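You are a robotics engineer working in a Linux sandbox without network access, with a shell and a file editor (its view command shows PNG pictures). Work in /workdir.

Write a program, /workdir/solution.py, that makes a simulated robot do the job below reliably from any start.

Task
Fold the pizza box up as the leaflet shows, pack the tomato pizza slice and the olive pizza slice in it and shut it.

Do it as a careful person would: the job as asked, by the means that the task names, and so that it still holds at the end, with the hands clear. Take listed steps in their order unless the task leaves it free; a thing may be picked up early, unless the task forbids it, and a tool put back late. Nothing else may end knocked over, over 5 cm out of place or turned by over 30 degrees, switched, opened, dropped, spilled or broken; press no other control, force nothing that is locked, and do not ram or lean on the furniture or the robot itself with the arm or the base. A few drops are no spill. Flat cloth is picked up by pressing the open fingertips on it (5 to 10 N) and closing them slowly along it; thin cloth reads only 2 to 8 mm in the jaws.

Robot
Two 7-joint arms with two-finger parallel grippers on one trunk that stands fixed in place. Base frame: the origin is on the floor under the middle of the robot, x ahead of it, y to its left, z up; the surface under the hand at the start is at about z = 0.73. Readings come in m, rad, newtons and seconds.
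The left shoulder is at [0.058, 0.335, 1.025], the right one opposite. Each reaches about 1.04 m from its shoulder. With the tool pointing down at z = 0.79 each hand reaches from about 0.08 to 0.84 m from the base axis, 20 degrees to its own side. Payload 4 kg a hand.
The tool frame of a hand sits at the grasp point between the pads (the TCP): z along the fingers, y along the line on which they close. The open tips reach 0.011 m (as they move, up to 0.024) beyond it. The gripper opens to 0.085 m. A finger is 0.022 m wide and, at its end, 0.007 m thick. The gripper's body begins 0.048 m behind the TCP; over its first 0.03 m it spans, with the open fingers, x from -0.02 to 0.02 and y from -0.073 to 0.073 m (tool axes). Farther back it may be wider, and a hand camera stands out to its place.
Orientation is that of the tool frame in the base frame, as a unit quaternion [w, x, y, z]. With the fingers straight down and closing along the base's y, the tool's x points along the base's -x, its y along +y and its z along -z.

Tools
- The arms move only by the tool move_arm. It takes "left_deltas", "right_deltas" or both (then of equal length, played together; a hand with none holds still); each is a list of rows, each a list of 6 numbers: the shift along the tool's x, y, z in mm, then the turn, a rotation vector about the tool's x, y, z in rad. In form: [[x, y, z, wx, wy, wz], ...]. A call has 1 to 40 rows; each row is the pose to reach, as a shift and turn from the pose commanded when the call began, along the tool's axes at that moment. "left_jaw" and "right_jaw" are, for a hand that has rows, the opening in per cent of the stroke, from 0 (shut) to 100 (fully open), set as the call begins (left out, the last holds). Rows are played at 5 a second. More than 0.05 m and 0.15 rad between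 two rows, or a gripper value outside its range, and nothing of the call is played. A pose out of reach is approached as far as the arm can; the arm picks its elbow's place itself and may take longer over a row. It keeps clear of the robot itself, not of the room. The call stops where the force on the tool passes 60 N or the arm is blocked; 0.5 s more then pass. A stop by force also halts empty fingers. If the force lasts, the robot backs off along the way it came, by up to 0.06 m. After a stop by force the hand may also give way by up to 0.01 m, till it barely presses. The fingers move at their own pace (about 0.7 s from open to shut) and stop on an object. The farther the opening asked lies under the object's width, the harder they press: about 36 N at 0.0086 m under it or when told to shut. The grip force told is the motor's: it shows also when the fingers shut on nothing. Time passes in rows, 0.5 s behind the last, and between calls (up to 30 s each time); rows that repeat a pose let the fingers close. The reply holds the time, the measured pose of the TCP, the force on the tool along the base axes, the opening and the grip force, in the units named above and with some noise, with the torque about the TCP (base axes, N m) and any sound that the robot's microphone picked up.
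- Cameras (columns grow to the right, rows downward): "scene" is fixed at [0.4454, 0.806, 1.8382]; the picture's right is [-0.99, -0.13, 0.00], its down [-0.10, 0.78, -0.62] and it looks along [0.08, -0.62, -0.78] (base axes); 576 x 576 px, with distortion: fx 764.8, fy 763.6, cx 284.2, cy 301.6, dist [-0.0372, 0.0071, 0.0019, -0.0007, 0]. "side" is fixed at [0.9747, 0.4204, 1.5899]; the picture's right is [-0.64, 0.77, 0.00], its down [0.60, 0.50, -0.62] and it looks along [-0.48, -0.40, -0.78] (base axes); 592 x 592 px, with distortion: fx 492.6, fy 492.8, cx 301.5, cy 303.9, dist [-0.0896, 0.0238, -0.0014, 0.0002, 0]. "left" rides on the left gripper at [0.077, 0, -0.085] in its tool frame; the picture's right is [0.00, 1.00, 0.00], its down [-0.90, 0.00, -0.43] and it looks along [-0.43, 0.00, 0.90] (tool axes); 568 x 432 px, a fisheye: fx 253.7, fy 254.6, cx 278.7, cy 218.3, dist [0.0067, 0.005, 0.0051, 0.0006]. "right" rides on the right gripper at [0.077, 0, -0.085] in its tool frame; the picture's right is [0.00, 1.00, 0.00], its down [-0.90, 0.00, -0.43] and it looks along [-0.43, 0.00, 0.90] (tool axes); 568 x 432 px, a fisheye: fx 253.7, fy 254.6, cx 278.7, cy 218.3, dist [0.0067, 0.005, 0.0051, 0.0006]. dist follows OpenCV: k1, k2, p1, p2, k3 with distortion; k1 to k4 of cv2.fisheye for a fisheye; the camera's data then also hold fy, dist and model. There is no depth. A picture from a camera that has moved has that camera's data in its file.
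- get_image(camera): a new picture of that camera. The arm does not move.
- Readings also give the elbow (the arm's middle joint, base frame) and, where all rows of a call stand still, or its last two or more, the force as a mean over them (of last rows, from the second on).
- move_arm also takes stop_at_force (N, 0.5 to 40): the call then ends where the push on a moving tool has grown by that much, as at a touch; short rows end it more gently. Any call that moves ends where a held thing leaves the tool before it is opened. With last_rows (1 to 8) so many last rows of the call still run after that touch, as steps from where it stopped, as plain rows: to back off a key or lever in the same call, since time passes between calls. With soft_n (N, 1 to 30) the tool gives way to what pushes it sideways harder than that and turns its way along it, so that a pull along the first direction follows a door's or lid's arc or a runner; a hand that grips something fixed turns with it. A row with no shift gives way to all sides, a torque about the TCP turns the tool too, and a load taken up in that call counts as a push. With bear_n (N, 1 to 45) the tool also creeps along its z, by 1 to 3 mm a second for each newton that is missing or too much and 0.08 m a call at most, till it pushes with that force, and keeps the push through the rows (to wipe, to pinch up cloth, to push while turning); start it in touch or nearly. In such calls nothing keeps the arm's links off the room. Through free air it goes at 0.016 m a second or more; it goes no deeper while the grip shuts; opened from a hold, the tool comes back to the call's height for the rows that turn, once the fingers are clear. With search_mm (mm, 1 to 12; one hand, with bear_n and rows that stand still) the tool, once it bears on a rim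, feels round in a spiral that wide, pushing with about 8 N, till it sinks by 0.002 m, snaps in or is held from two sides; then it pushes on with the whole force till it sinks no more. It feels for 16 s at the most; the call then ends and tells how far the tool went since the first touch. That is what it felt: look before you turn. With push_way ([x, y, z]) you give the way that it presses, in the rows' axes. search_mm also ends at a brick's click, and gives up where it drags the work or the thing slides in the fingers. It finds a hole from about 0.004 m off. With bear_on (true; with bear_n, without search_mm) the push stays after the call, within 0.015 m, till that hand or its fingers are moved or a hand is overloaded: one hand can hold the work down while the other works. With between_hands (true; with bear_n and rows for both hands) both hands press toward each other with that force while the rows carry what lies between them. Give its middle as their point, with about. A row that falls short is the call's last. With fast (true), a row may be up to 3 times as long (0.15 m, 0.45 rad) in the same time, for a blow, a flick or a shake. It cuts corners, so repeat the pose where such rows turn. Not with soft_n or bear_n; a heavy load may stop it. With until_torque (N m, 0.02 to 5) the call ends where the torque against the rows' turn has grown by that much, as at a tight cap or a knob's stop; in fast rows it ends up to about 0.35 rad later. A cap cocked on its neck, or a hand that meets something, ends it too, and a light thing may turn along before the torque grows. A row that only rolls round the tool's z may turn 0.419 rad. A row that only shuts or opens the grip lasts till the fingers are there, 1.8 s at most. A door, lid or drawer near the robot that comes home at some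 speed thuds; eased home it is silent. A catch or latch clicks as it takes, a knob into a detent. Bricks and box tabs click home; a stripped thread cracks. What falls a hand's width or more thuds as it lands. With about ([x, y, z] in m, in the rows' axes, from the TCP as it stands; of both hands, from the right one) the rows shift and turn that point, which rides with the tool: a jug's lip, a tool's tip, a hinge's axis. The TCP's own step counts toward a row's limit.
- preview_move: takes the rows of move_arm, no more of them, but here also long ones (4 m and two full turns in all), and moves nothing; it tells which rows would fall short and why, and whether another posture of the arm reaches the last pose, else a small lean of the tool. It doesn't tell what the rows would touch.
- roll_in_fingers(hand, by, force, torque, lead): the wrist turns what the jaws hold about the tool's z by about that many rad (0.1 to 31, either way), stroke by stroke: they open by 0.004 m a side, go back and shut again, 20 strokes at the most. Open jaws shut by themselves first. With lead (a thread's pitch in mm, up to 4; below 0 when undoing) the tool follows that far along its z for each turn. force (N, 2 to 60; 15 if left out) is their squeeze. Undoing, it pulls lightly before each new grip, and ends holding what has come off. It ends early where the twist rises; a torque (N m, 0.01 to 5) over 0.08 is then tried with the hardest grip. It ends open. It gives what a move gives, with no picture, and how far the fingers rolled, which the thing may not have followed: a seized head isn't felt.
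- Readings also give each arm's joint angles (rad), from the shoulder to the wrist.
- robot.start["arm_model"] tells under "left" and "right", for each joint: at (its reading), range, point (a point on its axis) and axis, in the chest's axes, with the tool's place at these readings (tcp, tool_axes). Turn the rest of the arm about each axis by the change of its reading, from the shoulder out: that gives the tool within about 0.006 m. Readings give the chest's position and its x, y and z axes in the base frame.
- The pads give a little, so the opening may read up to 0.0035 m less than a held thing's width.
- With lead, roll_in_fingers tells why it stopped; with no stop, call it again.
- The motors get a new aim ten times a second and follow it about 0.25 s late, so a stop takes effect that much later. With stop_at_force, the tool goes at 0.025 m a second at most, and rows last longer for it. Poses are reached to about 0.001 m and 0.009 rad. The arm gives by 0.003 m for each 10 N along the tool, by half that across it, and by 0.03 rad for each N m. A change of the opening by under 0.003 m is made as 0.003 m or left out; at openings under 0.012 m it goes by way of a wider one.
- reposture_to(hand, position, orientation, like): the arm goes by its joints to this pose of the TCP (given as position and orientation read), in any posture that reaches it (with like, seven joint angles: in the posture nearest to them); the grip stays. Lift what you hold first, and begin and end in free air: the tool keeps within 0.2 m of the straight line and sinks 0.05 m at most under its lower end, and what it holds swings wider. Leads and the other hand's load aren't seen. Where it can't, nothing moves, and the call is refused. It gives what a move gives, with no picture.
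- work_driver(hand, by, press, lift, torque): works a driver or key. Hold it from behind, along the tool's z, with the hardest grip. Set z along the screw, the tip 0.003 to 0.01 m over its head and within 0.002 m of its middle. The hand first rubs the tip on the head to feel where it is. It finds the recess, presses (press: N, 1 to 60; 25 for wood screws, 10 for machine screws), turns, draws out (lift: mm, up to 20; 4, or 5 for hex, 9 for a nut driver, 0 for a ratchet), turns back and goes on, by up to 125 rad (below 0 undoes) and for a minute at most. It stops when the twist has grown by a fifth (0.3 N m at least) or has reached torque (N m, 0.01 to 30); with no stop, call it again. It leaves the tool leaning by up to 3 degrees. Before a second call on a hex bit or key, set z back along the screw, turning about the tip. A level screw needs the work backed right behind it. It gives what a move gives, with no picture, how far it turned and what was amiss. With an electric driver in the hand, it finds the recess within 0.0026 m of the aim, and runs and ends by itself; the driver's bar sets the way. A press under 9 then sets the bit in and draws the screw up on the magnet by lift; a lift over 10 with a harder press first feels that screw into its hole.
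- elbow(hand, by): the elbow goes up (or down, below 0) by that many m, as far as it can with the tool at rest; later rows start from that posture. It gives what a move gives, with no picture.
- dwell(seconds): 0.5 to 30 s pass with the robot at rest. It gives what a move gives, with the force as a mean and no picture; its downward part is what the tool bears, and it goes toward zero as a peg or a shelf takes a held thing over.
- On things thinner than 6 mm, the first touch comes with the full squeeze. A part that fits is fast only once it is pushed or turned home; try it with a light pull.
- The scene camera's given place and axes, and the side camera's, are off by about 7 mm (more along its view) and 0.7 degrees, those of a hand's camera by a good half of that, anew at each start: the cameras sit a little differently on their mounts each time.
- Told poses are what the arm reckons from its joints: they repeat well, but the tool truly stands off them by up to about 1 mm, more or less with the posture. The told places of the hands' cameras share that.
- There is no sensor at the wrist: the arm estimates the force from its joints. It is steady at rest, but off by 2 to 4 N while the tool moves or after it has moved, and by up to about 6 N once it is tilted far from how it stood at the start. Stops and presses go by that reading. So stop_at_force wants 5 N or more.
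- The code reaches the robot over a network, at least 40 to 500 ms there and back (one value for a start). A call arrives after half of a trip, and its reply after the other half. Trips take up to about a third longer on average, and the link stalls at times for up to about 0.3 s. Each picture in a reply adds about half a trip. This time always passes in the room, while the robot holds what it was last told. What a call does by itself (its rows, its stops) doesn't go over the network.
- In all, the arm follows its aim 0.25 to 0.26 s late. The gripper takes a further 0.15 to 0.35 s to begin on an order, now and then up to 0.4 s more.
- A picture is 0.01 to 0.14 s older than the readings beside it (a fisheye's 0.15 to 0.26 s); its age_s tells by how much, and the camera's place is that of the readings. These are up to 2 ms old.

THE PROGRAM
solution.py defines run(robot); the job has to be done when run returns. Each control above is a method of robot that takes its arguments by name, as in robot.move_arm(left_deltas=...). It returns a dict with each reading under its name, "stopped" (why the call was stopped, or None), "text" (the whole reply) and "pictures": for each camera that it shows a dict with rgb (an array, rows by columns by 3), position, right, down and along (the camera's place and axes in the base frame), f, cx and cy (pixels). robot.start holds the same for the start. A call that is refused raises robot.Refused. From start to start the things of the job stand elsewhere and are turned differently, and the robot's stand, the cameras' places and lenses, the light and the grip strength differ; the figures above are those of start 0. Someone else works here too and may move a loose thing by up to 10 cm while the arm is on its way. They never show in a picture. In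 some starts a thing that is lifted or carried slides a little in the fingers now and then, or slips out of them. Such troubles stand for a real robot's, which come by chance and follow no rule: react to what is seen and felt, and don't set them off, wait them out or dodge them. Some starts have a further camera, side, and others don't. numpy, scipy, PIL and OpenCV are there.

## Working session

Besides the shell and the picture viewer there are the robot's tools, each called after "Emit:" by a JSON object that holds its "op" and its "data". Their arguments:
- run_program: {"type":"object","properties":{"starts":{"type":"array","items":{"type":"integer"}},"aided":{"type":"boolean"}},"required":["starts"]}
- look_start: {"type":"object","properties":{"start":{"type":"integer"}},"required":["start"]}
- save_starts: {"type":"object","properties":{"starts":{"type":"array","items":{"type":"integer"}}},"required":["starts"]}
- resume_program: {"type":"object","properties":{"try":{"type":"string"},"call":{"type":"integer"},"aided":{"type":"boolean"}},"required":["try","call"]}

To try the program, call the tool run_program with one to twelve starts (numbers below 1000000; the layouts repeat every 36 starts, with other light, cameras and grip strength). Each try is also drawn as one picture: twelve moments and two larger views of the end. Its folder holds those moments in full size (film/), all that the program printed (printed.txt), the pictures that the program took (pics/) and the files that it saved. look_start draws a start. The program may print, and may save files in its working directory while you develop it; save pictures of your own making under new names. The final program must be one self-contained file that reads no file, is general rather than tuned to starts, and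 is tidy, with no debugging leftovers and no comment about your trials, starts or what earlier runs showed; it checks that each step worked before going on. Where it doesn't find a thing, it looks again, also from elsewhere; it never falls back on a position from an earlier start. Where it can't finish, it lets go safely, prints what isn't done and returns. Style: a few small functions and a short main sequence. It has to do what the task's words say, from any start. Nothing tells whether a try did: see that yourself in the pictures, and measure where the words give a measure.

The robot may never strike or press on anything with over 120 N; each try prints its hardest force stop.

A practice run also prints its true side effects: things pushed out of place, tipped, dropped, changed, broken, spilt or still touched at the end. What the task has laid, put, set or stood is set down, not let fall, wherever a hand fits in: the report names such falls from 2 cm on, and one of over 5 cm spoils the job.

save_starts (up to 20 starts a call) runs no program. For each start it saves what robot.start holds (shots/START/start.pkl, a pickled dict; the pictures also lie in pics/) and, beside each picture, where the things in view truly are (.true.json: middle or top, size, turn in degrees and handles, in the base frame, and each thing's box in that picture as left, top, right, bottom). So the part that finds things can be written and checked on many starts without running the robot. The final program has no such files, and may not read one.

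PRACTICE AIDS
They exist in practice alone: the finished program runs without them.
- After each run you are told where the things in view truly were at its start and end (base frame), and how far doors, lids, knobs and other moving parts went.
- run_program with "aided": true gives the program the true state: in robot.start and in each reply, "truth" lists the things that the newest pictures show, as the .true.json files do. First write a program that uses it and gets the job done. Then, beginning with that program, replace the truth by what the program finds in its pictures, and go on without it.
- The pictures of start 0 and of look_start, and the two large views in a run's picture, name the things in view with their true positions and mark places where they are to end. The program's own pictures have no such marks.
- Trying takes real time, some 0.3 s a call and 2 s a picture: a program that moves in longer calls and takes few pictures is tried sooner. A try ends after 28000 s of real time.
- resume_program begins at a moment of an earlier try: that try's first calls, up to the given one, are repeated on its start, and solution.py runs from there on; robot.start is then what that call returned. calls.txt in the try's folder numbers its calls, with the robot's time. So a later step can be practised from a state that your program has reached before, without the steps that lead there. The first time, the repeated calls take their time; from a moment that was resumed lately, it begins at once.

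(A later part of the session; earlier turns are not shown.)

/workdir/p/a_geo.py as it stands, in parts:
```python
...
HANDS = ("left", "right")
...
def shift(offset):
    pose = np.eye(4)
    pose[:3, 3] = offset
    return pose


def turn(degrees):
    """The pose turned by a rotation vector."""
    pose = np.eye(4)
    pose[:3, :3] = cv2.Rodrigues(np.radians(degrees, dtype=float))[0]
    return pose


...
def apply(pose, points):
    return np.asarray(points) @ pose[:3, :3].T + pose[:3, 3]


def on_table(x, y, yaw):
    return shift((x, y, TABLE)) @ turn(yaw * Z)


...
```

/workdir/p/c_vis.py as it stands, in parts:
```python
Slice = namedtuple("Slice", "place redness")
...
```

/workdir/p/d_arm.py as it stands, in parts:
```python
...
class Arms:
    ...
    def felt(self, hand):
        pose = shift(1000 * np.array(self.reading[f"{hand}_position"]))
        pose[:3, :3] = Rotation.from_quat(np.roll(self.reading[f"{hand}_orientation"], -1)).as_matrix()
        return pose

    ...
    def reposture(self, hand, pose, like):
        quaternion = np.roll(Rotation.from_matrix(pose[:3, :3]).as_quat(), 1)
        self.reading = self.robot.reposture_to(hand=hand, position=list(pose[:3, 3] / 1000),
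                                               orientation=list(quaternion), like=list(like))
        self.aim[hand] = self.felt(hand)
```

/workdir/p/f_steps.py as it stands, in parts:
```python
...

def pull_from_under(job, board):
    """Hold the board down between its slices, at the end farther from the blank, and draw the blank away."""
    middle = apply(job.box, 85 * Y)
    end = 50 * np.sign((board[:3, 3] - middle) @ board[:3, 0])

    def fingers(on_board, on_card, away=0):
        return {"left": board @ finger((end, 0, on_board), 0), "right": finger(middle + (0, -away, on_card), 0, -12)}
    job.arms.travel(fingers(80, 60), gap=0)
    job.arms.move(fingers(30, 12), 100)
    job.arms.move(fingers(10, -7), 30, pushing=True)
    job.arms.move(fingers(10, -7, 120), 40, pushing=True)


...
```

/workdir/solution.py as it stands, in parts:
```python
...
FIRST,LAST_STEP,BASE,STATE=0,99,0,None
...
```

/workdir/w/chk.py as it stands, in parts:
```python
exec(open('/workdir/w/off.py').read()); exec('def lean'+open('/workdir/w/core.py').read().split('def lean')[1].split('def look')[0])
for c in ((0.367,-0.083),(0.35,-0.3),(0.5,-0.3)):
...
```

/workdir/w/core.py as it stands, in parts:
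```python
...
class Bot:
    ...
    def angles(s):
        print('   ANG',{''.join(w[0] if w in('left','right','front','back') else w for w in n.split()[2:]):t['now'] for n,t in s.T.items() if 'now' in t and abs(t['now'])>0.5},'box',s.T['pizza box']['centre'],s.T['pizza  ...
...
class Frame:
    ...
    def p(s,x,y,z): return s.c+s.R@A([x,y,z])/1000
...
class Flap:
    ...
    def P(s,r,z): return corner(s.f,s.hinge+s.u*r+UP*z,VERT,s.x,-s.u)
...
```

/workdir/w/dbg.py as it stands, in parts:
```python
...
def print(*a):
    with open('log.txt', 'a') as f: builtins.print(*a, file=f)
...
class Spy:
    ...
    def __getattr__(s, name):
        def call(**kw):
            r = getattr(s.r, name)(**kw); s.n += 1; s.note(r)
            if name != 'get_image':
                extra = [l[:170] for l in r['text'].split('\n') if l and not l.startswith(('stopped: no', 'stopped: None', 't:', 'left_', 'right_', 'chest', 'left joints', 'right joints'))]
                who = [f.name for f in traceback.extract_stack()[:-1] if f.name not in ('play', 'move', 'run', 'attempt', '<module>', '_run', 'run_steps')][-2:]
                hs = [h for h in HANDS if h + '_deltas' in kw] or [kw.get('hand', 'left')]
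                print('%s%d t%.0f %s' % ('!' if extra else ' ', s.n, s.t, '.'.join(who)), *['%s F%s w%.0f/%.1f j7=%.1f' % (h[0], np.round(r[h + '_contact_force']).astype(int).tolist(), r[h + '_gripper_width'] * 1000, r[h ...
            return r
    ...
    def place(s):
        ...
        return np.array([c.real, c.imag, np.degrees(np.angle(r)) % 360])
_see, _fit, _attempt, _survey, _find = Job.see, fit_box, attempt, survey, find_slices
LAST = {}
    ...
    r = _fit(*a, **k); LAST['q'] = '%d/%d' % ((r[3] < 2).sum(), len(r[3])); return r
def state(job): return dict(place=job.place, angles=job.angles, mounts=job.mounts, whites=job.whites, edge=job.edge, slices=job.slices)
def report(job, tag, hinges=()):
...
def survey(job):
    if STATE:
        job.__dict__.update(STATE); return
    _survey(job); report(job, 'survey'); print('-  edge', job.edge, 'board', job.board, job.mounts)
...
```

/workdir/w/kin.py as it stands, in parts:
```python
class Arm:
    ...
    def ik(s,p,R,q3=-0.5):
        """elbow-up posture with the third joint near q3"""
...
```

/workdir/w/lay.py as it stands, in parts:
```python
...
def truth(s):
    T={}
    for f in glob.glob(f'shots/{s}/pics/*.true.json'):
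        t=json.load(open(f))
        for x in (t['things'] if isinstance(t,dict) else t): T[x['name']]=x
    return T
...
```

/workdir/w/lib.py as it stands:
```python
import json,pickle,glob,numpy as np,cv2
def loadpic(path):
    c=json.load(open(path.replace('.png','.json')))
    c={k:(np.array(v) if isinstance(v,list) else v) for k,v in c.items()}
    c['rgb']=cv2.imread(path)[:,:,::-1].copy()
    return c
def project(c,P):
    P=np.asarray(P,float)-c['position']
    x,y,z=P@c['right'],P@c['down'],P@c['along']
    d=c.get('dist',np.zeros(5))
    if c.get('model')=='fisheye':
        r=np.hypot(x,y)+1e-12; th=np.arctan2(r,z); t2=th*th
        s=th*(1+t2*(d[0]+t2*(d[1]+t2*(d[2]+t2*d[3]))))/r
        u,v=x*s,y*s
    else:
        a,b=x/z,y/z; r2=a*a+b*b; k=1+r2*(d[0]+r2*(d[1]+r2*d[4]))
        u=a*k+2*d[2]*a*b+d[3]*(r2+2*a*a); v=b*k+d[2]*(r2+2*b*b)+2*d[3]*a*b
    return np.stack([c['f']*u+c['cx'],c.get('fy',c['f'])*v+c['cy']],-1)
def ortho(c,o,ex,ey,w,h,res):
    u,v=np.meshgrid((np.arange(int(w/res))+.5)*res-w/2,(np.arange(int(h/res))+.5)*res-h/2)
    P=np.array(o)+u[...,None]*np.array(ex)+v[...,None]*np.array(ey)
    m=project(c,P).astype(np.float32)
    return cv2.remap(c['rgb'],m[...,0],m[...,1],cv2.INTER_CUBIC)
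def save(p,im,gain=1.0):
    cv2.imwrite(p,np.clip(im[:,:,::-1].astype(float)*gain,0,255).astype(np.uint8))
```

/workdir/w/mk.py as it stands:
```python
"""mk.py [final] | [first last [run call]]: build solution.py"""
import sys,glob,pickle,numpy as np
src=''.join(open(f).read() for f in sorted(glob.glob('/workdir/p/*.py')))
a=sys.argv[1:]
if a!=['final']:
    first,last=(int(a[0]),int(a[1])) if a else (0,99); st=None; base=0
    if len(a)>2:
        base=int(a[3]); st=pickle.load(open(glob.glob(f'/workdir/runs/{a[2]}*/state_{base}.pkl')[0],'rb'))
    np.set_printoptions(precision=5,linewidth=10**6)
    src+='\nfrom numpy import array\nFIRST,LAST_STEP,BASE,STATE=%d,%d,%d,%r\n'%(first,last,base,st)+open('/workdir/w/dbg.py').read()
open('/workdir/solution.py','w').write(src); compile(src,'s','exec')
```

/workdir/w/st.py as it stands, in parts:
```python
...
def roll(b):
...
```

Emit:
{"op": "run_program", "data": {"starts": [55,40,89,64], "aided": true}}

```text
start 55: the program ran to its end; ended at 26 s after 9 calls; force stops 0; side effects: none; picture: runs/043_start55/film.png
truly, at the start (base frame, m): pizza box middle [0.417, -0.125, 0.731], turned 165.0 degrees; tomato pizza slice middle [0.478, 0.149, 0.751], turned -53.0 degrees; pizza box inside top [0.417, -0.126, 0.732], turned 165.0 degrees; olive pizza slice middle [0.412, 0.095, 0.752], turned -48.0 degrees; bottle pump middle [0.501, 0.47, 0.796], turned 0.0 degrees; serving board middle [0.445, 0.122, 0.737], turned -141.0 degrees; pizza box back wall middle [0.386, -0.242, 0.731], turned to 0.0 degrees (shut 90.0, open 0.0); pizza box left side middle [0.53, -0.156, 0.731], turned to -0.0 degrees (shut 90.0, open 0.0); pizza box left back ear middle [0.498, -0.271, 0.731], turned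 to 0.0 degrees (shut 90.0, open 0.0); palm brush middle [0.58, 0.475, 0.774], turned 90.0 degrees; pizza box leaflet middle [0.692, -0.134, 0.863], turned -86.0 degrees; pizza box right side middle [0.304, -0.094, 0.731], turned to 0.0 degrees (shut 90.0, open 0.0); pizza box right back ear middle [0.273, -0.21, 0.731], turned to 0.0 degrees (shut 90.0, open 0.0); pizza box inner wall middle [0.463, 0.046, 0.731], turned to 0.0 degrees (shut 90.0, open 0.0); pizza box front wall middle [0.449, -0.009, 0.731], turned to -0.1 degrees (shut 90.0, open 0.0); pizza box wall top middle [0.456, 0.019, 0.731], turned to 0.0 degrees (shut 90.0, open 0.0)
truly, at the end (base frame, m): pizza box middle [0.417, -0.125, 0.731], turned 165.0 degrees; tomato pizza slice middle [0.478, 0.149, 0.751], turned -53.0 degrees; pizza box inside top [0.417, -0.126, 0.732], turned 165.0 degrees; olive pizza slice middle [0.412, 0.095, 0.752], turned -48.0 degrees; serving board middle [0.445, 0.122, 0.737], turned -141.0 degrees; pizza box back wall middle [0.386, -0.242, 0.731], turned to 0.0 degrees (shut 90.0, open 0.0); pizza box left back ear middle [0.498, -0.271, 0.731], turned to 0.0 degrees (shut 90.0, open 0.0); pizza box inner wall middle [0.463, 0.046, 0.731], turned to 0.0 degrees (shut 90.0, open 0.0); pizza box lid middle [0.355, -0.355, 0.731], turned to -0.0 degrees (shut 90.0, open 0.0); pizza box wall top middle [0.456, 0.019, 0.731], turned to 0.0 degrees (shut 90.0, open 0.0); pizza box right front ear middle [0.336, 0.023, 0.731], turned to -0.0 degrees (shut 90.0, open 0.0); pizza box right back ear middle [0.273, -0.21, 0.731], turned to 0.0 degrees (shut 90.0, open 0.0); pizza box front wall middle [0.449, -0.009, 0.731], turned to -0.1 degrees (shut 90.0, open 0.0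); pizza box left lid wing middle [0.459, -0.387, 0.731], turned to -0.0 degrees (shut 90.0, open 0.0); pizza box left side middle [0.53, -0.156, 0.731], turned to -0.0 degrees (shut 90.0, open 0.0); pizza box right lid wing middle [0.249, -0.33, 0.731], turned to 0.0 degrees (shut 90.0, open 0.0)
truly, parts that move: pizza box back wall turns from 90 (shut) to 0 (open) degrees: 0 at the start, 0 to 0 on the way, 0 at the end; pizza box left side turns from 90 (shut) to 0 (open) degrees: -0 at the start, -0 to -0 on the way, -0 at the end; pizza box left back ear turns from 90 (shut) to 0 (open) degrees: 0 at the start, 0 to 0 on the way, 0 at the end; pizza box right side turns from 90 (shut) to 0 (open) degrees: 0 at the start, 0 to 0 on the way, 0 at the end; pizza box right back ear turns from 90 (shut) to 0 (open) degrees: 0 at the start, 0 to 0 on the way, 0 at the end; pizza box inner wall turns from 90 (shut) to 0 (open) degrees: 0 at the start, 0 to 0 on the way, 0 at the end; pizza box front wall turns from 90 (shut) to 0 (open) degrees: -0.1 at the start, -0.1 to -0.1 on the way, -0.1 at the end; pizza box wall top turns from 90 (shut) to 0 (open) degrees: 0 at the start, 0 to 0 on the way, 0 at the end

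start 40: the program ran to its end; ended at 28 s after 9 calls; force stops 0; side effects: none; picture: runs/043_start40/film.png
truly, at the start (base frame, m): pizza box middle [0.367, -0.083, 0.731], turned 180.0 degrees; tomato pizza slice middle [0.317, 0.289, 0.75], turned 62.0 degrees; pizza box inside top [0.367, -0.084, 0.732], turned 180.0 degrees; olive pizza slice middle [0.394, 0.251, 0.75], turned 67.0 degrees; bottle pump middle [0.501, 0.57, 0.796], turned 0.0 degrees; pizza box front wall middle [0.368, 0.038, 0.731], turned to -0.0 degrees (shut 90.0, open 0.0); palm brush middle [0.58, 0.575, 0.774], turned 90.0 degrees; pizza box wall top middle [0.368, 0.066, 0.731], turned to -0.0 degrees (shut 90.0, open 0.0); pizza box left side middle [0.484, -0.084, 0.731], turned to 0.0 degrees (shut 90.0, open 0.0); pizza box right side middle [0.25, -0.082, 0.731], turned to 0.0 degrees (shut 90.0, open 0.0); serving board middle [0.355, 0.27, 0.736], turned -26.0 degrees; pizza box left front ear middle [0.485, 0.038, 0.731], turned to -0.0 degrees (shut 90.0, open 0.0); pizza box inner wall middle [0.369, 0.094, 0.731], turned to -0.0 degrees (shut 90.0, open 0.0); pizza box right front ear middle [0.252, 0.039, 0.731], turned to -0.0 degrees (shut 90.0, open 0.0); pizza box back wall middle [0.366, -0.204, 0.731], turned to -0.0 degrees (shut 90.0, open 0.0); pizza box left back ear middle [0.483, -0.204, 0.731], turned to 0.0 degrees (shut 90.0, open 0.0)
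truly, at the end (base frame, m): pizza box middle [0.367, -0.083, 0.731], turned 180.0 degrees; tomato pizza slice middle [0.317, 0.289, 0.75], turned 62.0 degrees; pizza box inside top [0.367, -0.084, 0.732], turned 180.0 degrees; olive pizza slice middle [0.394, 0.251, 0.75], turned 67.0 degrees; pizza box inner wall middle [0.369, 0.094, 0.731], turned to -0.0 degrees (shut 90.0, open 0.0); pizza box back wall middle [0.366, -0.204, 0.731], turned to -0.0 degrees (shut 90.0, open 0.0); pizza box wall top middle [0.368, 0.066, 0.731], turned to -0.0 degrees (shut 90.0, open 0.0); pizza box lid middle [0.365, -0.321, 0.731], turned to 0.0 degrees (shut 90.0, open 0.0); pizza box front wall middle [0.368, 0.038, 0.731], turned to -0.0 degrees (shut 90.0, open 0.0); pizza box right back ear middle [0.25, -0.202, 0.731], turned to 0.0 degrees (shut 90.0, open 0.0); pizza box right lid wing middle [0.257, -0.324, 0.731], turned to 0.0 degrees (shut 90.0, open 0.0); serving board middle [0.355, 0.27, 0.736], turned -26.0 degrees; pizza box right front ear middle [0.252, 0.039, 0.731], turned to -0.0 degrees (shut 90.0, open 0.0); pizza box left back ear middle [0.483, -0.204, 0.731], turned to 0.0 degrees (shut 90.0, open 0.0); pizza box left lid wing middle [0.474, -0.325, 0.731], turned to 0.0 degrees (shut 90.0, open 0.0); pizza box left front ear middle [0.485, 0.038, 0.731], turned to -0.0 degrees (shut 90.0, open 0.0)
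truly, parts that move: pizza box front wall turns from 90 (shut) to 0 (open) degrees: -0 at the start, -0 to -0 on the way, -0 at the end; pizza box wall top turns from 90 (shut) to 0 (open) degrees: -0 at the start, -0 to -0 on the way, -0 at the end; pizza box left side turns from 90 (shut) to 0 (open) degrees: 0 at the start, 0 to 0 on the way, 0 at the end; pizza box right side turns from 90 (shut) to 0 (open) degrees: 0 at the start, 0 to 0 on the way, 0 at the end; pizza box left front ear turns from 90 (shut) to 0 (open) degrees: -0 at the start, -0 to -0 on the way, -0 at the end; pizza box inner wall turns from 90 (shut) to 0 (open) degrees: -0 at the start, -0 to -0 on the way, -0 at the end; pizza box right front ear turns from 90 (shut) to 0 (open) degrees: -0 at the start, -0 to -0 on the way, -0 at the end; pizza box back wall turns from 90 (shut) to 0 (open) degrees: -0 at the start, -0 to -0 on the way, -0 at the end

start 89: the program ran to its end; ended at 25 s after 9 calls; force stops 0; side effects: none; picture: runs/043_start89/film.png
truly, at the start (base frame, m): pizza box middle [0.572, -0.018, 0.731], turned -153.0 degrees; tomato pizza slice middle [0.582, 0.353, 0.75], turned 4.0 degrees; pizza box inside top [0.572, -0.019, 0.732], turned -153.0 degrees; olive pizza slice middle [0.591, 0.268, 0.75], turned 9.0 degrees; serving board middle [0.586, 0.31, 0.736], turned -84.0 degrees; bottle pump middle [0.651, 0.62, 0.796], turned 0.0 degrees; pizza box right back ear middle [0.522, -0.178, 0.731], turned to 0.0 degrees (shut 90.0, open 0.0); pizza box right side middle [0.467, -0.072, 0.731], turned to 0.0 degrees (shut 90.0, open 0.0); pizza box back wall middle [0.627, -0.126, 0.731], turned to -0.0 degrees (shut 90.0, open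 0.0); pizza box right lid wing middle [0.585, -0.283, 0.731], turned to 0.0 degrees (shut 90.0, open 0.0); pizza box lid middle [0.68, -0.23, 0.731], turned to 0.0 degrees (shut 90.0, open 0.0); pizza box inner wall middle [0.491, 0.139, 0.731], turned to -0.0 degrees (shut 90.0, open 0.0); pizza box right front ear middle [0.412, 0.037, 0.731], turned to -0.0 degrees (shut 90.0, open 0.0); pizza box left back ear middle [0.73, -0.072, 0.731], turned to 0.0 degrees (shut 90.0, open 0.0); palm brush middle [0.73, 0.625, 0.774], turned 90.0 degrees; pizza box front wall middle [0.517, 0.089, 0.731], turned to -0.0 degrees (shut 90.0, open 0.0)
truly, at the end (base frame, m): pizza box middle [0.572, -0.018, 0.731], turned -153.0 degrees; tomato pizza slice middle [0.582, 0.353, 0.75], turned 4.0 degrees; pizza box inside top [0.572, -0.019, 0.732], turned -153.0 degrees; olive pizza slice middle [0.591, 0.268, 0.75], turned 9.0 degrees; pizza box wall top middle [0.504, 0.114, 0.731], turned to -0.0 degrees (shut 90.0, open 0.0); pizza box front wall middle [0.517, 0.089, 0.731], turned to -0.0 degrees (shut 90.0, open 0.0); pizza box right lid wing middle [0.585, -0.283, 0.731], turned to 0.0 degrees (shut 90.0, open 0.0); pizza box inner wall middle [0.491, 0.139, 0.731], turned to -0.0 degrees (shut 90.0, open 0.0); pizza box left front ear middle [0.62, 0.143, 0.731], turned to -0.0 degrees (shut 90.0, open 0.0); pizza box right back ear middle [0.522, -0.178, 0.731], turned to 0.0 degrees (shut 90.0, open 0.0); pizza box lid middle [0.68, -0.23, 0.731], turned to 0.0 degrees (shut 90.0, open 0.0); pizza box back wall middle [0.627, -0.126, 0.731], turned to -0.0 degrees (shut 90.0, open 0.0); pizza box left side middle [0.676, 0.035, 0.731], turned to 0.0 degrees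 (shut 90.0, open 0.0); pizza box right front ear middle [0.412, 0.037, 0.731], turned to -0.0 degrees (shut 90.0, open 0.0); serving board middle [0.586, 0.31, 0.736], turned -84.0 degrees; pizza box right side middle [0.467, -0.072, 0.731], turned to 0.0 degrees (shut 90.0, open 0.0)
truly, parts that move: pizza box right back ear turns from 90 (shut) to 0 (open) degrees: 0 at the start, 0 to 0 on the way, 0 at the end; pizza box right side turns from 90 (shut) to 0 (open) degrees: 0 at the start, 0 to 0 on the way, 0 at the end; pizza box back wall turns from 90 (shut) to 0 (open) degrees: -0 at the start, -0 to -0 on the way, -0 at the end; pizza box right lid wing turns from 90 (shut) to 0 (open) degrees: 0 at the start, 0 to 0 on the way, 0 at the end; pizza box lid turns from 90 (shut) to 0 (open) degrees: 0 at the start, 0 to 0 on the way, 0 at the end; pizza box inner wall turns from 90 (shut) to 0 (open) degrees: -0 at the start, -0 to -0 on the way, -0 at the end; pizza box right front ear turns from 90 (shut) to 0 (open) degrees: -0 at the start, -0 to -0 on the way, -0 at the end; pizza box left back ear turns from 90 (shut) to 0 (open) degrees: 0 at the start, 0 to 0 on the way, 0 at the end

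start 64: the program ran to its end; ended at 24 s after 9 calls; force stops 0; side effects: none; picture: runs/043_start64/film.png
truly, at the start (base frame, m): pizza box middle [0.401, -0.299, 0.731], turned -173.0 degrees; tomato pizza slice middle [0.401, 0.097, 0.75], turned 55.0 degrees; pizza box inside top [0.401, -0.3, 0.732], turned -173.0 degrees; olive pizza slice middle [0.473, 0.05, 0.75], turned 60.0 degrees; pizza box left back ear middle [0.532, -0.403, 0.731], turned to 0.0 degrees (shut 90.0, open 0.0); pizza box back wall middle [0.416, -0.418, 0.731], turned to -0.0 degrees (shut 90.0, open 0.0); pizza box left side middle [0.517, -0.284, 0.731], turned to 0.0 degrees (shut 90.0, open 0.0); pizza box leaflet middle [0.724, -0.328, 0.863], turned -103.0 degrees; serving board middle [0.437, 0.073, 0.736], turned -33.0 degrees; pizza box left lid wing middle [0.539, -0.524, 0.731], turned to 0.0 degrees (shut 90.0, open 0.0); pizza box lid middle [0.431, -0.534, 0.731], turned to 0.0 degrees (shut 90.0, open 0.0); pizza box inner wall middle [0.378, -0.123, 0.731], turned to -0.0 degrees (shut 90.0, open 0.0); pizza box right back ear middle [0.3, -0.433, 0.731], turned to 0.0 degrees (shut 90.0, open 0.0); pizza box wall top middle [0.382, -0.151, 0.731], turned to -0.0 degrees (shut 90.0, open 0.0); pizza box right side middle [0.285, -0.314, 0.731], turned to 0.0 degrees (shut 90.0, open 0.0); pizza box left front ear middle [0.501, -0.163, 0.731], turned to -0.0 degrees (shut 90.0, open 0.0)
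truly, at the end (base frame, m): pizza box middle [0.401, -0.299, 0.731], turned -173.0 degrees; tomato pizza slice middle [0.401, 0.097, 0.75], turned 55.0 degrees; pizza box inside top [0.401, -0.3, 0.732], turned -173.0 degrees; olive pizza slice middle [0.473, 0.05, 0.75], turned 60.0 degrees; serving board middle [0.437, 0.073, 0.736], turned -33.0 degrees; pizza box front wall middle [0.385, -0.179, 0.731], turned to -0.0 degrees (shut 90.0, open 0.0); pizza box wall top middle [0.382, -0.151, 0.731], turned to -0.0 degrees (shut 90.0, open 0.0); pizza box right side middle [0.285, -0.314, 0.731], turned to 0.0 degrees (shut 90.0, open 0.0); pizza box right front ear middle [0.269, -0.193, 0.731], turned to -0.0 degrees (shut 90.0, open 0.0); pizza box inner wall middle [0.378, -0.123, 0.731], turned to -0.0 degrees (shut 90.0, open 0.0); pizza box left side middle [0.517, -0.284, 0.731], turned to 0.0 degrees (shut 90.0, open 0.0); pizza box left front ear middle [0.501, -0.163, 0.731], turned to -0.0 degrees (shut 90.0, open 0.0); pizza box back wall middle [0.416, -0.418, 0.731], turned to -0.0 degrees (shut 90.0, open 0.0); pizza box right back ear middle [0.3, -0.433, 0.731], turned to 0.0 degrees (shut 90.0, open 0.0); pizza box left back ear middle [0.532, -0.403, 0.731], turned to 0.0 degrees (shut 90.0, open 0.0); bottle pump middle [0.551, 0.42, 0.796], turned 0.0 degrees
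truly, parts that move: pizza box left back ear turns from 90 (shut) to 0 (open) degrees: 0 at the start, 0 to 0 on the way, 0 at the end; pizza box back wall turns from 90 (shut) to 0 (open) degrees: -0 at the start, -0 to -0 on the way, -0 at the end; pizza box left side turns from 90 (shut) to 0 (open) degrees: 0 at the start, 0 to 0 on the way, 0 at the end; pizza box left lid wing turns from 90 (shut) to 0 (open) degrees: 0 at the start, 0 to 0 on the way, 0 at the end; pizza box lid turns from 90 (shut) to 0 (open) degrees: 0 at the start, 0 to 0 on the way, 0 at the end; pizza box inner wall turns from 90 (shut) to 0 (open) degrees: -0 at the start, -0 to -0 on the way, -0 at the end; pizza box right back ear turns from 90 (shut) to 0 (open) degrees: 0 at the start, 0 to 0 on the way, 0 at the end; pizza box wall top turns from 90 (shut) to 0 (open) degrees: -0 at the start, -0 to -0 on the way, -0 at the end
```

```bash
cd /workdir; tail -5 runs/043_start55/log.txt | cut -c1-200; cat w/kin.py | cut -c1-200; cat w/off.py | cut -c1-200
```

```text
    print('#STEP', step.name, 'call', job.robot.n, 't%.0f' % job.robot.t); pickle.dump(state(job), open('state_%d.pkl' % job.robot.n, 'wb'))
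                                                                           ~~~~~~~~~~~^^^^^^^^^^^^^^^^^^^^^^^^^^^^^^^^^^^^^^^^^^^^^^^^^^^^^^
_pickle.PicklingError: Can't pickle <class '<run_path>.Slice'>: import of module '<run_path>' failed

#END call 9 t25 {'fwall': 0, 'wtop': 0, 'iwall': 0, 'bwall': 0, 'lid': 0, 'nside': 0, 'nwing': 0, 'nbear': 0, 'nfear': 0, 'fside': 0, 'fwing': 0, 'fbear': 0, 'ffear': 0}
class Arm:
    def __init__(s,model,chest):
        s.at=A(model['at']); s.rng=A(model['range']); s.pt=A(model['point'])+chest; s.ax=A([unit(a) for a in model['axis']])
        s.tcp=A(model['tcp'])+chest; s.R0=A(model['tool_axes']).T
    def fk(s,q):
        R=np.eye(3); t=np.zeros(3); P=[];W=[]
        for p,a,d in zip(s.pt,s.ax,q-s.at):
            P.append(R@p+t); W.append(R@a)
            Q=Rot.from_rotvec(a*d).as_matrix(); t=t+R@(p-Q@p); R=R@Q
        return R@s.tcp+t,R@s.R0,A(P),A(W)
    def step(s,q,p,R,pull=None):
        p0,R0,P,W=s.fk(q)
        e=np.r_[p-p0,Rot.from_matrix(R@R0.T).as_rotvec()]
        J=np.vstack([np.cross(W,p0-P).T,W.T]); Ji=J.T@np.linalg.inv(J@J.T+1e-4*np.eye(6))
        dq=Ji@e
        if pull is not None: dq+=(np.eye(7)-Ji@J)@pull
        return q+dq*min(1,0.3/max(abs(dq).max(),1e-9)),e
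    def ik(s,p,R,q3=-0.5):
        """elbow-up posture with the third joint near q3"""
        q=s.at.copy(); q[2]=q3
        for it in range(60):
            if it<3:
                R0=s.fk(q); x=R0[1][:,0]; q[6]+=np.arctan2(np.cross(x,R[:,0])@R0[3][6],x@R[:,0])
            q,e=s.step(q,p,R,np.eye(7)[2]*(q3-q[2]))
            q[3]=max(q[3],0.05)
        if abs(q[4])>np.pi/2 and abs((q[4]+np.pi)%(2*np.pi)-np.pi)>2.2: q[4]+=np.pi; q[5]*=-1; q[6]+=np.pi
        q=(q+np.pi)%(2*np.pi)-np.pi
        return q,np.linalg.norm(e[:3]),min((q-s.rng[:,0]).min(),(s.rng[:,1]-q).min())
def hand_boxes(w):
    t=tip(w/1000)*1000; h=w/2; B=[]
    k=64+9*w/85; kz=-62-26*w/85
    for s in (1,-1):
        for x,y0,y1,z0,z1 in [(11,h,h+7,t-38,t),(11,h,h+12,t-40,t-7),(17,h,h+34,t-54,t-40)]+[(20,(h+34)*(1-u)+k*u-16,(h+34)*(1-u)+k*u,(t-47)*(1-u)+kz*u-7,(t-47)*(1-u)+kz*u+5) for u in (0.25,0.5,0.75,1
            B.append((-x,x,*sorted((s*y0,s*y1)),z0,z1))
    B+=[(-20,20,-42,42,-102,-48),(-38,38,-38,38,-160,-102),(-42,42,-42,42,-350,-160),(-56,-30,-20,20,-122,-84),(66,102,-18,18,-115,-84),(38,70,-6,6,-127,-105),(38,85,-45,45,-167,-139)]
    return A(B,float)
def hand_points(w,res=9):
    out=[]
    for b in hand_boxes(w):
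        g=[np.linspace(b[2*i],b[2*i+1],int(np.ceil((b[2*i+1]-b[2*i])/res))+1) for i in range(3)]
        P=np.stack(np.meshgrid(*g),-1).reshape(-1,3)
        out.append(P[((P==b[::2])|(P==b[1::2])).any(1)])
    return np.vstack(out)/1000
_HP={}
def hp(pose,w):
    if w not in _HP: _HP[w]=hand_points(w,14)
    return _HP[w]@pose[1].T+pose[0]
def dist_to_hand(P,pose,w):
    L=(P-pose[0])@pose[1]*1000; B=hand_boxes(w)
    d=np.maximum(np.maximum(B[None,:,::2]-L[:,None],L[:,None]-B[None,:,1::2]),0)
    return np.sqrt((d*d).sum(2)).min()
def gap(a,wa,b,wb): return dist_to_hand(hp(a,wa),b,wb)
import pickle,sys
exec(open('/workdir/w/core.py').read().split('import builtins')[0]); exec(open('/workdir/w/kin.py').read())
S=pickle.load(open('/workdir/shots/4/start.pkl','rb'))
ARM={h:Arm(S['arm_model'][h],A(S['chest position'])) for h in ('left','right')}
def lean(az,deg):
    "tool z for a hand leaning deg toward azimuth az (box frame)"
    return (-sd(deg)*cd(az),-sd(deg)*sd(az),-cd(deg))
def hdir(az): return (cd(az),sd(az),0)
```

```bash
cd /workdir; python3 - <<'E'
def sub(f,a,b,n=1):
    s=open(f).read(); assert s.count(a)>=1,(f,a); open(f,'w').write(s.replace(a,b) if n==0 else s.replace(a,b,n))
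sub('w/dbg.py','slices=job.slices)','slices=[tuple(p) for p in job.slices])')
sub('w/dbg.py','job.__dict__.update(STATE); return','job.__dict__.update(STATE); job.slices = [Slice(*p) for p in job.slices]; return')
E
cat > w/dry.py <<'E'
"""dry.py layouts...: play the program against a kinematic stand-in: python errors, reach, hand-to-hand room"""
import sys,glob,pickle,traceback,numpy as np
sys.path.insert(0,'/workdir/w')
K={}; exec(open('/workdir/w/off.py').read(),K)
from lay import truth
G={}; exec(compile(''.join(open(f).read() for f in sorted(glob.glob('/workdir/p/*.py'))),'prog','exec'),G)
globals().update({k:G[k] for k in 'shift turn Rotation HANDS apply on_table Slice'.split()})
class Fake:
    class Refused(Exception): pass
    def __init__(s,S):
        s.start=S; s.r=dict(S); s.r['text']=''; s.r['stopped']=None; s.t=0; s.n=0; s.worst={}; s.jaw={h:85 for h in HANDS}
        s.P={h:G['Arms'](s).aim[h] for h in HANDS}
    def who(s): return '.'.join([f.name for f in traceback.extract_stack() if f.filename=='prog' and f.name not in('play','move','run','attempt')][:2])
    def out(s):
        for h in HANDS:
            s.r[h+'_position']=s.P[h][:3,3]/1000; s.r[h+'_orientation']=np.roll(Rotation.from_matrix(s.P[h][:3,:3]).as_quat(),1)
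            w=s.jaw[h]; who=s.who()
            s.r[h+'_gripper_width']=(w or (6.5 if 'carry' in who or 'lock' in who else 1.5))/1000; s.r[h+'_grasp_force']=2
        s.r['text']='heard: click' ; s.n+=1
        return dict(s.r)
    def check(s,hs):
        who=s.who(); W=s.worst.setdefault(who,dict(gap=999,miss=0,lim=9,ymin=9,xmax=0,xmin=9))
        pl=lambda h:(s.P[h][:3,3]/1000,s.P[h][:3,:3])
        if np.linalg.norm(s.P['left'][:3,3]-s.P['right'][:3,3])<330: W['gap']=min(W['gap'],K['gap'](pl('left'),int(s.jaw['left']),pl('right'),int(s.jaw['right'])))
        for h in hs:
            best=None
            for q3 in (0,-0.5,0.5,-1,1):
                q,e,m=K['ARM'][h].ik(*pl(h),q3)
                if best is None or (e>0.002,-m)<(best[1]>0.002,-best[2]): best=(q,e,m)
                if e<0.002 and m>0.15: break
            W['miss']=max(W['miss'],best[1]*1000); W['lim']=min(W['lim'],best[2])
            pts=K['hp'](pl(h),int(s.jaw[h])); low=pts[pts[:,2]<1.0]
            if len(low): W['ymin']=min(W['ymin'],low[:,1].min()); W['xmax']=max(W['xmax'],low[:,0].max())
    def move_arm(s,**k):
        hs=[h for h in HANDS if h+'_deltas' in k]; P0=dict(s.P); n=len(k[hs[0]+'_deltas']); assert 1<=n<=40
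        for h in hs:
            if h+'_jaw' in k: assert 0<=k[h+'_jaw']<=100; s.jaw[h]=k[h+'_jaw']*0.85
        for i in range(n):
            for h in hs:
                d=np.array(k[h+'_deltas'][i]); new=P0[h]@shift(d[:3])@turn(np.degrees(d[3:])); st=np.linalg.inv(s.P[h])@new
                assert np.linalg.norm(st[:3,3])<=50 and np.radians(np.linalg.norm(G['turn_of'](st)))<=0.15,s.who()
                s.P[h]=new
            if GEO and (i==n-1 or i%4==3): s.check(hs)
        s.t+=n/5+0.7
        return s.out()
    def dwell(s,seconds): s.t+=seconds; return s.out()
    def reposture_to(s,hand,position,orientation,like=None):
        s.P[hand]=shift(np.array(position)*1000); s.P[hand][:3,:3]=Rotation.from_quat(np.roll(orientation,-1)).as_matrix(); return s.out()
GEO='q' not in sys.argv
for lay in [int(a) for a in sys.argv[1:] if a!='q']:
    T=truth(lay); S=pickle.load(open(f'/workdir/shots/{lay}/start.pkl','rb')); rb=Fake(S); st={'packed':0}
    pc=lambda t,r:Slice(np.r_[np.array(t['centre'][:2])*1000,t['yaw']],r)
    def survey(job):
        b=T['pizza box']; job.place=np.r_[np.array(b['centre'][:2])*1000,b['yaw']%360]
        job.edge=T['bottle pump']['centre'][0]*1000-325 if 'bottle pump' in T else 226
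        job.slices=[pc(T['tomato pizza slice'],1.5),pc(T['olive pizza slice'],1.2)]; st['job']=job
        for h,y in zip(HANDS,(130,-250)): job.arms.reposture(h,G['finger']((400,y,1050),0),[0]*7)
    def see(job,hands,hinges=(),**k):
        for n in hinges: job.angles[n]=90
    def wrap_(name,after):
        f=ORIG.setdefault(name,G[name]) 
        def g(job,*a,**k): f(job,*a,**k); after(job,*a,**k)
        G[name]=g
    ORIG=globals().setdefault('ORIG',{})
    def dragged(job,goal): job.place=np.r_[apply(on_table(*goal),(0,-85,0))[:2],goal[2]]
    def pulled(job,b): job.place=job.place-(0,110,0)
    def putted(job,*a): st['packed']+=1
    wrap_('drag',dragged); wrap_('pull_from_under',pulled); wrap_('put',putted)
    def find(view,mid,half,**k):
        job=st['job']; return [Slice(np.r_[apply(job.box,(0,(53,-22)[i],0))[:2],0],p.redness) if i<st['packed'] else p for i,p in enumerate(job.slices)]
    G['survey']=survey; G['Job'].see=see; G['Job'].view=lambda job,h:None; G['find_slices']=find
    G['run'](rb); print('layout',lay,'calls',rb.n,'t %.0f'%rb.t,'edge %.0f'%st['job'].edge,'board %.0f'%st['job'].board,st['job'].place.round())
    for who,W in rb.worst.items():
        if W['gap']<25 or W['miss']>2 or W['lim']<0.1 or W['ymin']<-0.75 or W['xmax']>st['job'].edge/1000+0.38: print('   ',who,{k:round(float(v),2) for k,v in W.items()})
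E
time python3 w/dry.py q 19 && time python3 w/dry.py 17 28 4
```

```text
layout 19 calls 342 t 696 edge 176 board 8 [ 300. -127.  180.]
layout 17 calls 336 t 685 edge 326 board 209 [441. -10. 180.]
    lay_out.drag {'gap': 170.24, 'miss': 0.0, 'lim': 0.33, 'ymin': -0.36, 'xmax': 0.71, 'xmin': 9.0}
    fold_side.hold {'gap': 49.65, 'miss': 0.0, 'lim': 0.23, 'ymin': -0.34, 'xmax': 0.72, 'xmin': 9.0}
    fold_side.fold {'gap': 0.0, 'miss': 0.0, 'lim': 0.4, 'ymin': -0.08, 'xmax': 0.72, 'xmin': 9.0}
    look.lift {'gap': 0.0, 'miss': 156.83, 'lim': 0.29, 'ymin': -0.47, 'xmax': 0.63, 'xmin': 9.0}
    look.travel {'gap': 4.97, 'miss': 0.0, 'lim': 0.21, 'ymin': -0.38, 'xmax': 0.59, 'xmin': 9.0}
    fold_ear.hold {'gap': 49.61, 'miss': 0.0, 'lim': 0.61, 'ymin': -0.44, 'xmax': 0.72, 'xmin': 9.0}
    fold_ear.sweep {'gap': 29.54, 'miss': 0.0, 'lim': 0.54, 'ymin': -0.25, 'xmax': 0.72, 'xmin': 9.0}
    raise_front.loosen {'gap': 12.61, 'miss': 0.0, 'lim': 0.76, 'ymin': -0.07, 'xmax': 0.57, 'xmin': 9.0}
    raise_front.rise {'gap': 5.38, 'miss': 0.0, 'lim': 1.03, 'ymin': -0.11, 'xmax': 0.57, 'xmin': 9.0}
    raise_front.go {'gap': 0.0, 'miss': 0.0, 'lim': 0.88, 'ymin': -0.23, 'xmax': 0.57, 'xmin': 9.0}
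    raise_back.fold_flap {'gap': 0.0, 'miss': 0.0, 'lim': 0.62, 'ymin': -0.46, 'xmax': 0.59, 'xmin': 9.0}
    raise_back.look {'gap': 0.0, 'miss': 0.0, 'lim': 0.73, 'ymin': -0.29, 'xmax': 0.59, 'xmin': 9.0}
    fold_wing.fold {'gap': 0.0, 'miss': 128.78, 'lim': 0.02, 'ymin': -0.32, 'xmax': 0.69, 'xmin': 9.0}
    fold_flap.fold {'gap': 8.55, 'miss': 0.0, 'lim': 0.46, 'ymin': -0.46, 'xmax': 0.5, 'xmin': 9.0}
layout 28 calls 336 t 687 edge 226 board -40 [ 341. -175.  180.]
    fold_side.hold {'gap': 49.65, 'miss': 0.03, 'lim': 0.35, 'ymin': -0.58, 'xmax': 0.62, 'xmin': 9.0}
    fold_side.fold {'gap': 0.0, 'miss': 0.0, 'lim': 0.15, 'ymin': -0.32, 'xmax': 0.62, 'xmin': 9.0}
    look.lift {'gap': 0.0, 'miss': 159.25, 'lim': 0.18, 'ymin': -0.63, 'xmax': 0.53, 'xmin': 9.0}
    look.travel {'gap': 4.97, 'miss': 0.0, 'lim': 0.17, 'ymin': -0.58, 'xmax': 0.49, 'xmin': 9.0}
    fold_ear.hold {'gap': 49.61, 'miss': 133.0, 'lim': 0.35, 'ymin': -0.69, 'xmax': 0.62, 'xmin': 9.0}
    fold_ear.sweep {'gap': 29.54, 'miss': 169.88, 'lim': 0.02, 'ymin': -0.5, 'xmax': 0.62, 'xmin': 9.0}
    raise_front.loosen {'gap': 12.61, 'miss': 0.0, 'lim': 0.95, 'ymin': -0.32, 'xmax': 0.47, 'xmin': 9.0}
    raise_front.rise {'gap': 5.38, 'miss': 0.0, 'lim': 0.67, 'ymin': -0.36, 'xmax': 0.47, 'xmin': 9.0}
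    raise_front.go {'gap': 0.0, 'miss': 112.36, 'lim': 0.02, 'ymin': -0.47, 'xmax': 0.47, 'xmin': 9.0}
    raise_back.fold_flap {'gap': 0.0, 'miss': 0.0, 'lim': 0.3, 'ymin': -0.62, 'xmax': 0.49, 'xmin': 9.0}
    raise_back.look {'gap': 0.0, 'miss': 0.0, 'lim': 0.41, 'ymin': -0.46, 'xmax': 0.49, 'xmin': 9.0}
    fold_wing.hold {'gap': 49.56, 'miss': 110.29, 'lim': 0.48, 'ymin': -0.73, 'xmax': 0.59, 'xmin': 9.0}
    fold_wing.fold {'gap': 0.0, 'miss': 337.41, 'lim': 0.0, 'ymin': -0.48, 'xmax': 0.59, 'xmin': 9.0}
    fold_flap.fold {'gap': 8.55, 'miss': 0.0, 'lim': 0.25, 'ymin': -0.62, 'xmax': 0.4, 'xmin': 9.0}
    shut.stand_lid {'gap': 43.24, 'miss': 216.69, 'lim': 0.02, 'ymin': -0.74, 'xmax': 0.44, 'xmin': 9.0}
layout 4 calls 336 t 686 edge 176 board 161 [300 -10 180]
    fold_side.hold {'gap': 49.65, 'miss': 0.05, 'lim': 0.17, 'ymin': -0.38, 'xmax': 0.57, 'xmin': 9.0}
    fold_side.fold {'gap': 0.0, 'miss': 0.0, 'lim': 0.37, 'ymin': -0.12, 'xmax': 0.57, 'xmin': 9.0}
    look.lift {'gap': 0.0, 'miss': 0.01, 'lim': 0.09, 'ymin': -0.47, 'xmax': 0.49, 'xmin': 9.0}
    look.travel {'gap': 4.97, 'miss': 0.07, 'lim': 0.0, 'ymin': -0.38, 'xmax': 0.45, 'xmin': 9.0}
    fold_ear.hold {'gap': 49.61, 'miss': 0.0, 'lim': 0.17, 'ymin': -0.49, 'xmax': 0.58, 'xmin': 9.0}
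    fold_ear.sweep {'gap': 29.54, 'miss': 0.0, 'lim': 0.34, 'ymin': -0.3, 'xmax': 0.58, 'xmin': 9.0}
    raise_front.loosen {'gap': 12.61, 'miss': 0.0, 'lim': 0.39, 'ymin': -0.12, 'xmax': 0.42, 'xmin': 9.0}
    raise_front.rise {'gap': 5.38, 'miss': 0.0, 'lim': 0.74, 'ymin': -0.16, 'xmax': 0.42, 'xmin': 9.0}
    raise_front.go {'gap': 0.0, 'miss': 0.0, 'lim': 0.81, 'ymin': -0.27, 'xmax': 0.42, 'xmin': 9.0}
    raise_back.fold_flap {'gap': 0.0, 'miss': 0.0, 'lim': 0.16, 'ymin': -0.46, 'xmax': 0.45, 'xmin': 9.0}
    raise_back.look {'gap': 0.0, 'miss': 0.0, 'lim': 0.31, 'ymin': -0.29, 'xmax': 0.45, 'xmin': 9.0}
    fold_wing.fold {'gap': 0.0, 'miss': 0.0, 'lim': -0.14, 'ymin': -0.32, 'xmax': 0.55, 'xmin': 9.0}
    fold_flap.fold {'gap': 8.55, 'miss': 0.0, 'lim': 0.03, 'ymin': -0.46, 'xmax': 0.36, 'xmin': 9.0}
    pack.pick {'gap': 999.0, 'miss': 0.0, 'lim': 0.08, 'ymin': 0.15, 'xmax': 0.48, 'xmin': 9.0}
    shut.stand_lid {'gap': 43.24, 'miss': 0.01, 'lim': 0.04, 'ymin': -0.57, 'xmax': 0.4, 'xmin': 9.0}
    shut {'gap': 45.66, 'miss': 0.05, 'lim': 0.03, 'ymin': -0.32, 'xmax': 0.36, 'xmin': 9.0}
real	0m0.965s
user	0m1.093s
sys	0m0.068s

real	0m36.715s
user	0m35.862s
sys	0m1.048s
```

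```bash
cd /workdir; python3 - <<'E'
s=open('w/dry.py').read()
s=s.replace("GEO='q' not in sys.argv","GEO='q' not in sys.argv\n_go=G['Flap'].go\nG['Flap'].go=lambda s,*a,**k:(_go(s,*a,**k),9)[1]")
s=s.replace("ymin=9,xmax=0,xmin=9","ymin=9,xmax=0").replace("+0.38:","+0.40:").replace("W['lim']<0.1","W['lim']<0.05")
open('w/dry.py','w').write(s)
E
python3 w/dry.py 17 28 4; python3 w/mk.py
```

```text
layout 17 calls 222 t 523 edge 326 board 209 [441. -10. 180.]
    look.travel {'gap': 21.47, 'miss': 0.0, 'lim': 0.21, 'ymin': -0.38, 'xmax': 0.66}
    raise_back.fold_flap {'gap': 23.88, 'miss': 0.0, 'lim': 0.63, 'ymin': -0.46, 'xmax': 0.59}
    fold_wing.fold {'gap': 22.29, 'miss': 0.0, 'lim': 0.66, 'ymin': -0.32, 'xmax': 0.69}
    fold_flap.fold {'gap': 8.55, 'miss': 0.0, 'lim': 0.46, 'ymin': -0.46, 'xmax': 0.5}
layout 28 calls 222 t 527 edge 226 board -40 [ 341. -175.  180.]
    look.lift {'gap': 30.88, 'miss': 143.48, 'lim': 0.18, 'ymin': -0.63, 'xmax': 0.58}
    look.travel {'gap': 21.47, 'miss': 0.0, 'lim': 0.17, 'ymin': -0.58, 'xmax': 0.56}
    fold_ear.hold {'gap': 49.61, 'miss': 133.0, 'lim': 0.35, 'ymin': -0.69, 'xmax': 0.62}
    fold_ear.sweep {'gap': 29.54, 'miss': 169.88, 'lim': 0.02, 'ymin': -0.5, 'xmax': 0.62}
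    raise_back.fold_flap {'gap': 23.88, 'miss': 0.0, 'lim': 0.41, 'ymin': -0.62, 'xmax': 0.49}
    fold_wing.hold {'gap': 49.56, 'miss': 110.29, 'lim': 0.48, 'ymin': -0.73, 'xmax': 0.59}
    fold_wing.fold {'gap': 22.29, 'miss': 300.37, 'lim': 0.02, 'ymin': -0.48, 'xmax': 0.59}
    fold_flap.fold {'gap': 8.55, 'miss': 0.0, 'lim': 0.25, 'ymin': -0.62, 'xmax': 0.4}
    shut.stand_lid {'gap': 43.24, 'miss': 216.69, 'lim': 0.02, 'ymin': -0.74, 'xmax': 0.44}
layout 4 calls 222 t 524 edge 176 board 161 [300 -10 180]
    look.travel {'gap': 21.47, 'miss': 0.07, 'lim': 0.0, 'ymin': -0.38, 'xmax': 0.52}
    fold_ear.hold {'gap': 49.61, 'miss': 0.0, 'lim': 0.17, 'ymin': -0.49, 'xmax': 0.58}
    fold_ear.sweep {'gap': 29.54, 'miss': 0.0, 'lim': 0.34, 'ymin': -0.3, 'xmax': 0.58}
    raise_back.fold_flap {'gap': 23.88, 'miss': 0.0, 'lim': 0.17, 'ymin': -0.46, 'xmax': 0.45}
    fold_wing.fold {'gap': 22.29, 'miss': 0.0, 'lim': 0.24, 'ymin': -0.32, 'xmax': 0.55}
    fold_flap.fold {'gap': 8.55, 'miss': 0.0, 'lim': 0.03, 'ymin': -0.46, 'xmax': 0.36}
    shut.stand_lid {'gap': 43.24, 'miss': 0.01, 'lim': 0.04, 'ymin': -0.57, 'xmax': 0.4}
    shut {'gap': 45.66, 'miss': 0.05, 'lim': 0.03, 'ymin': -0.32, 'xmax': 0.36}
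```

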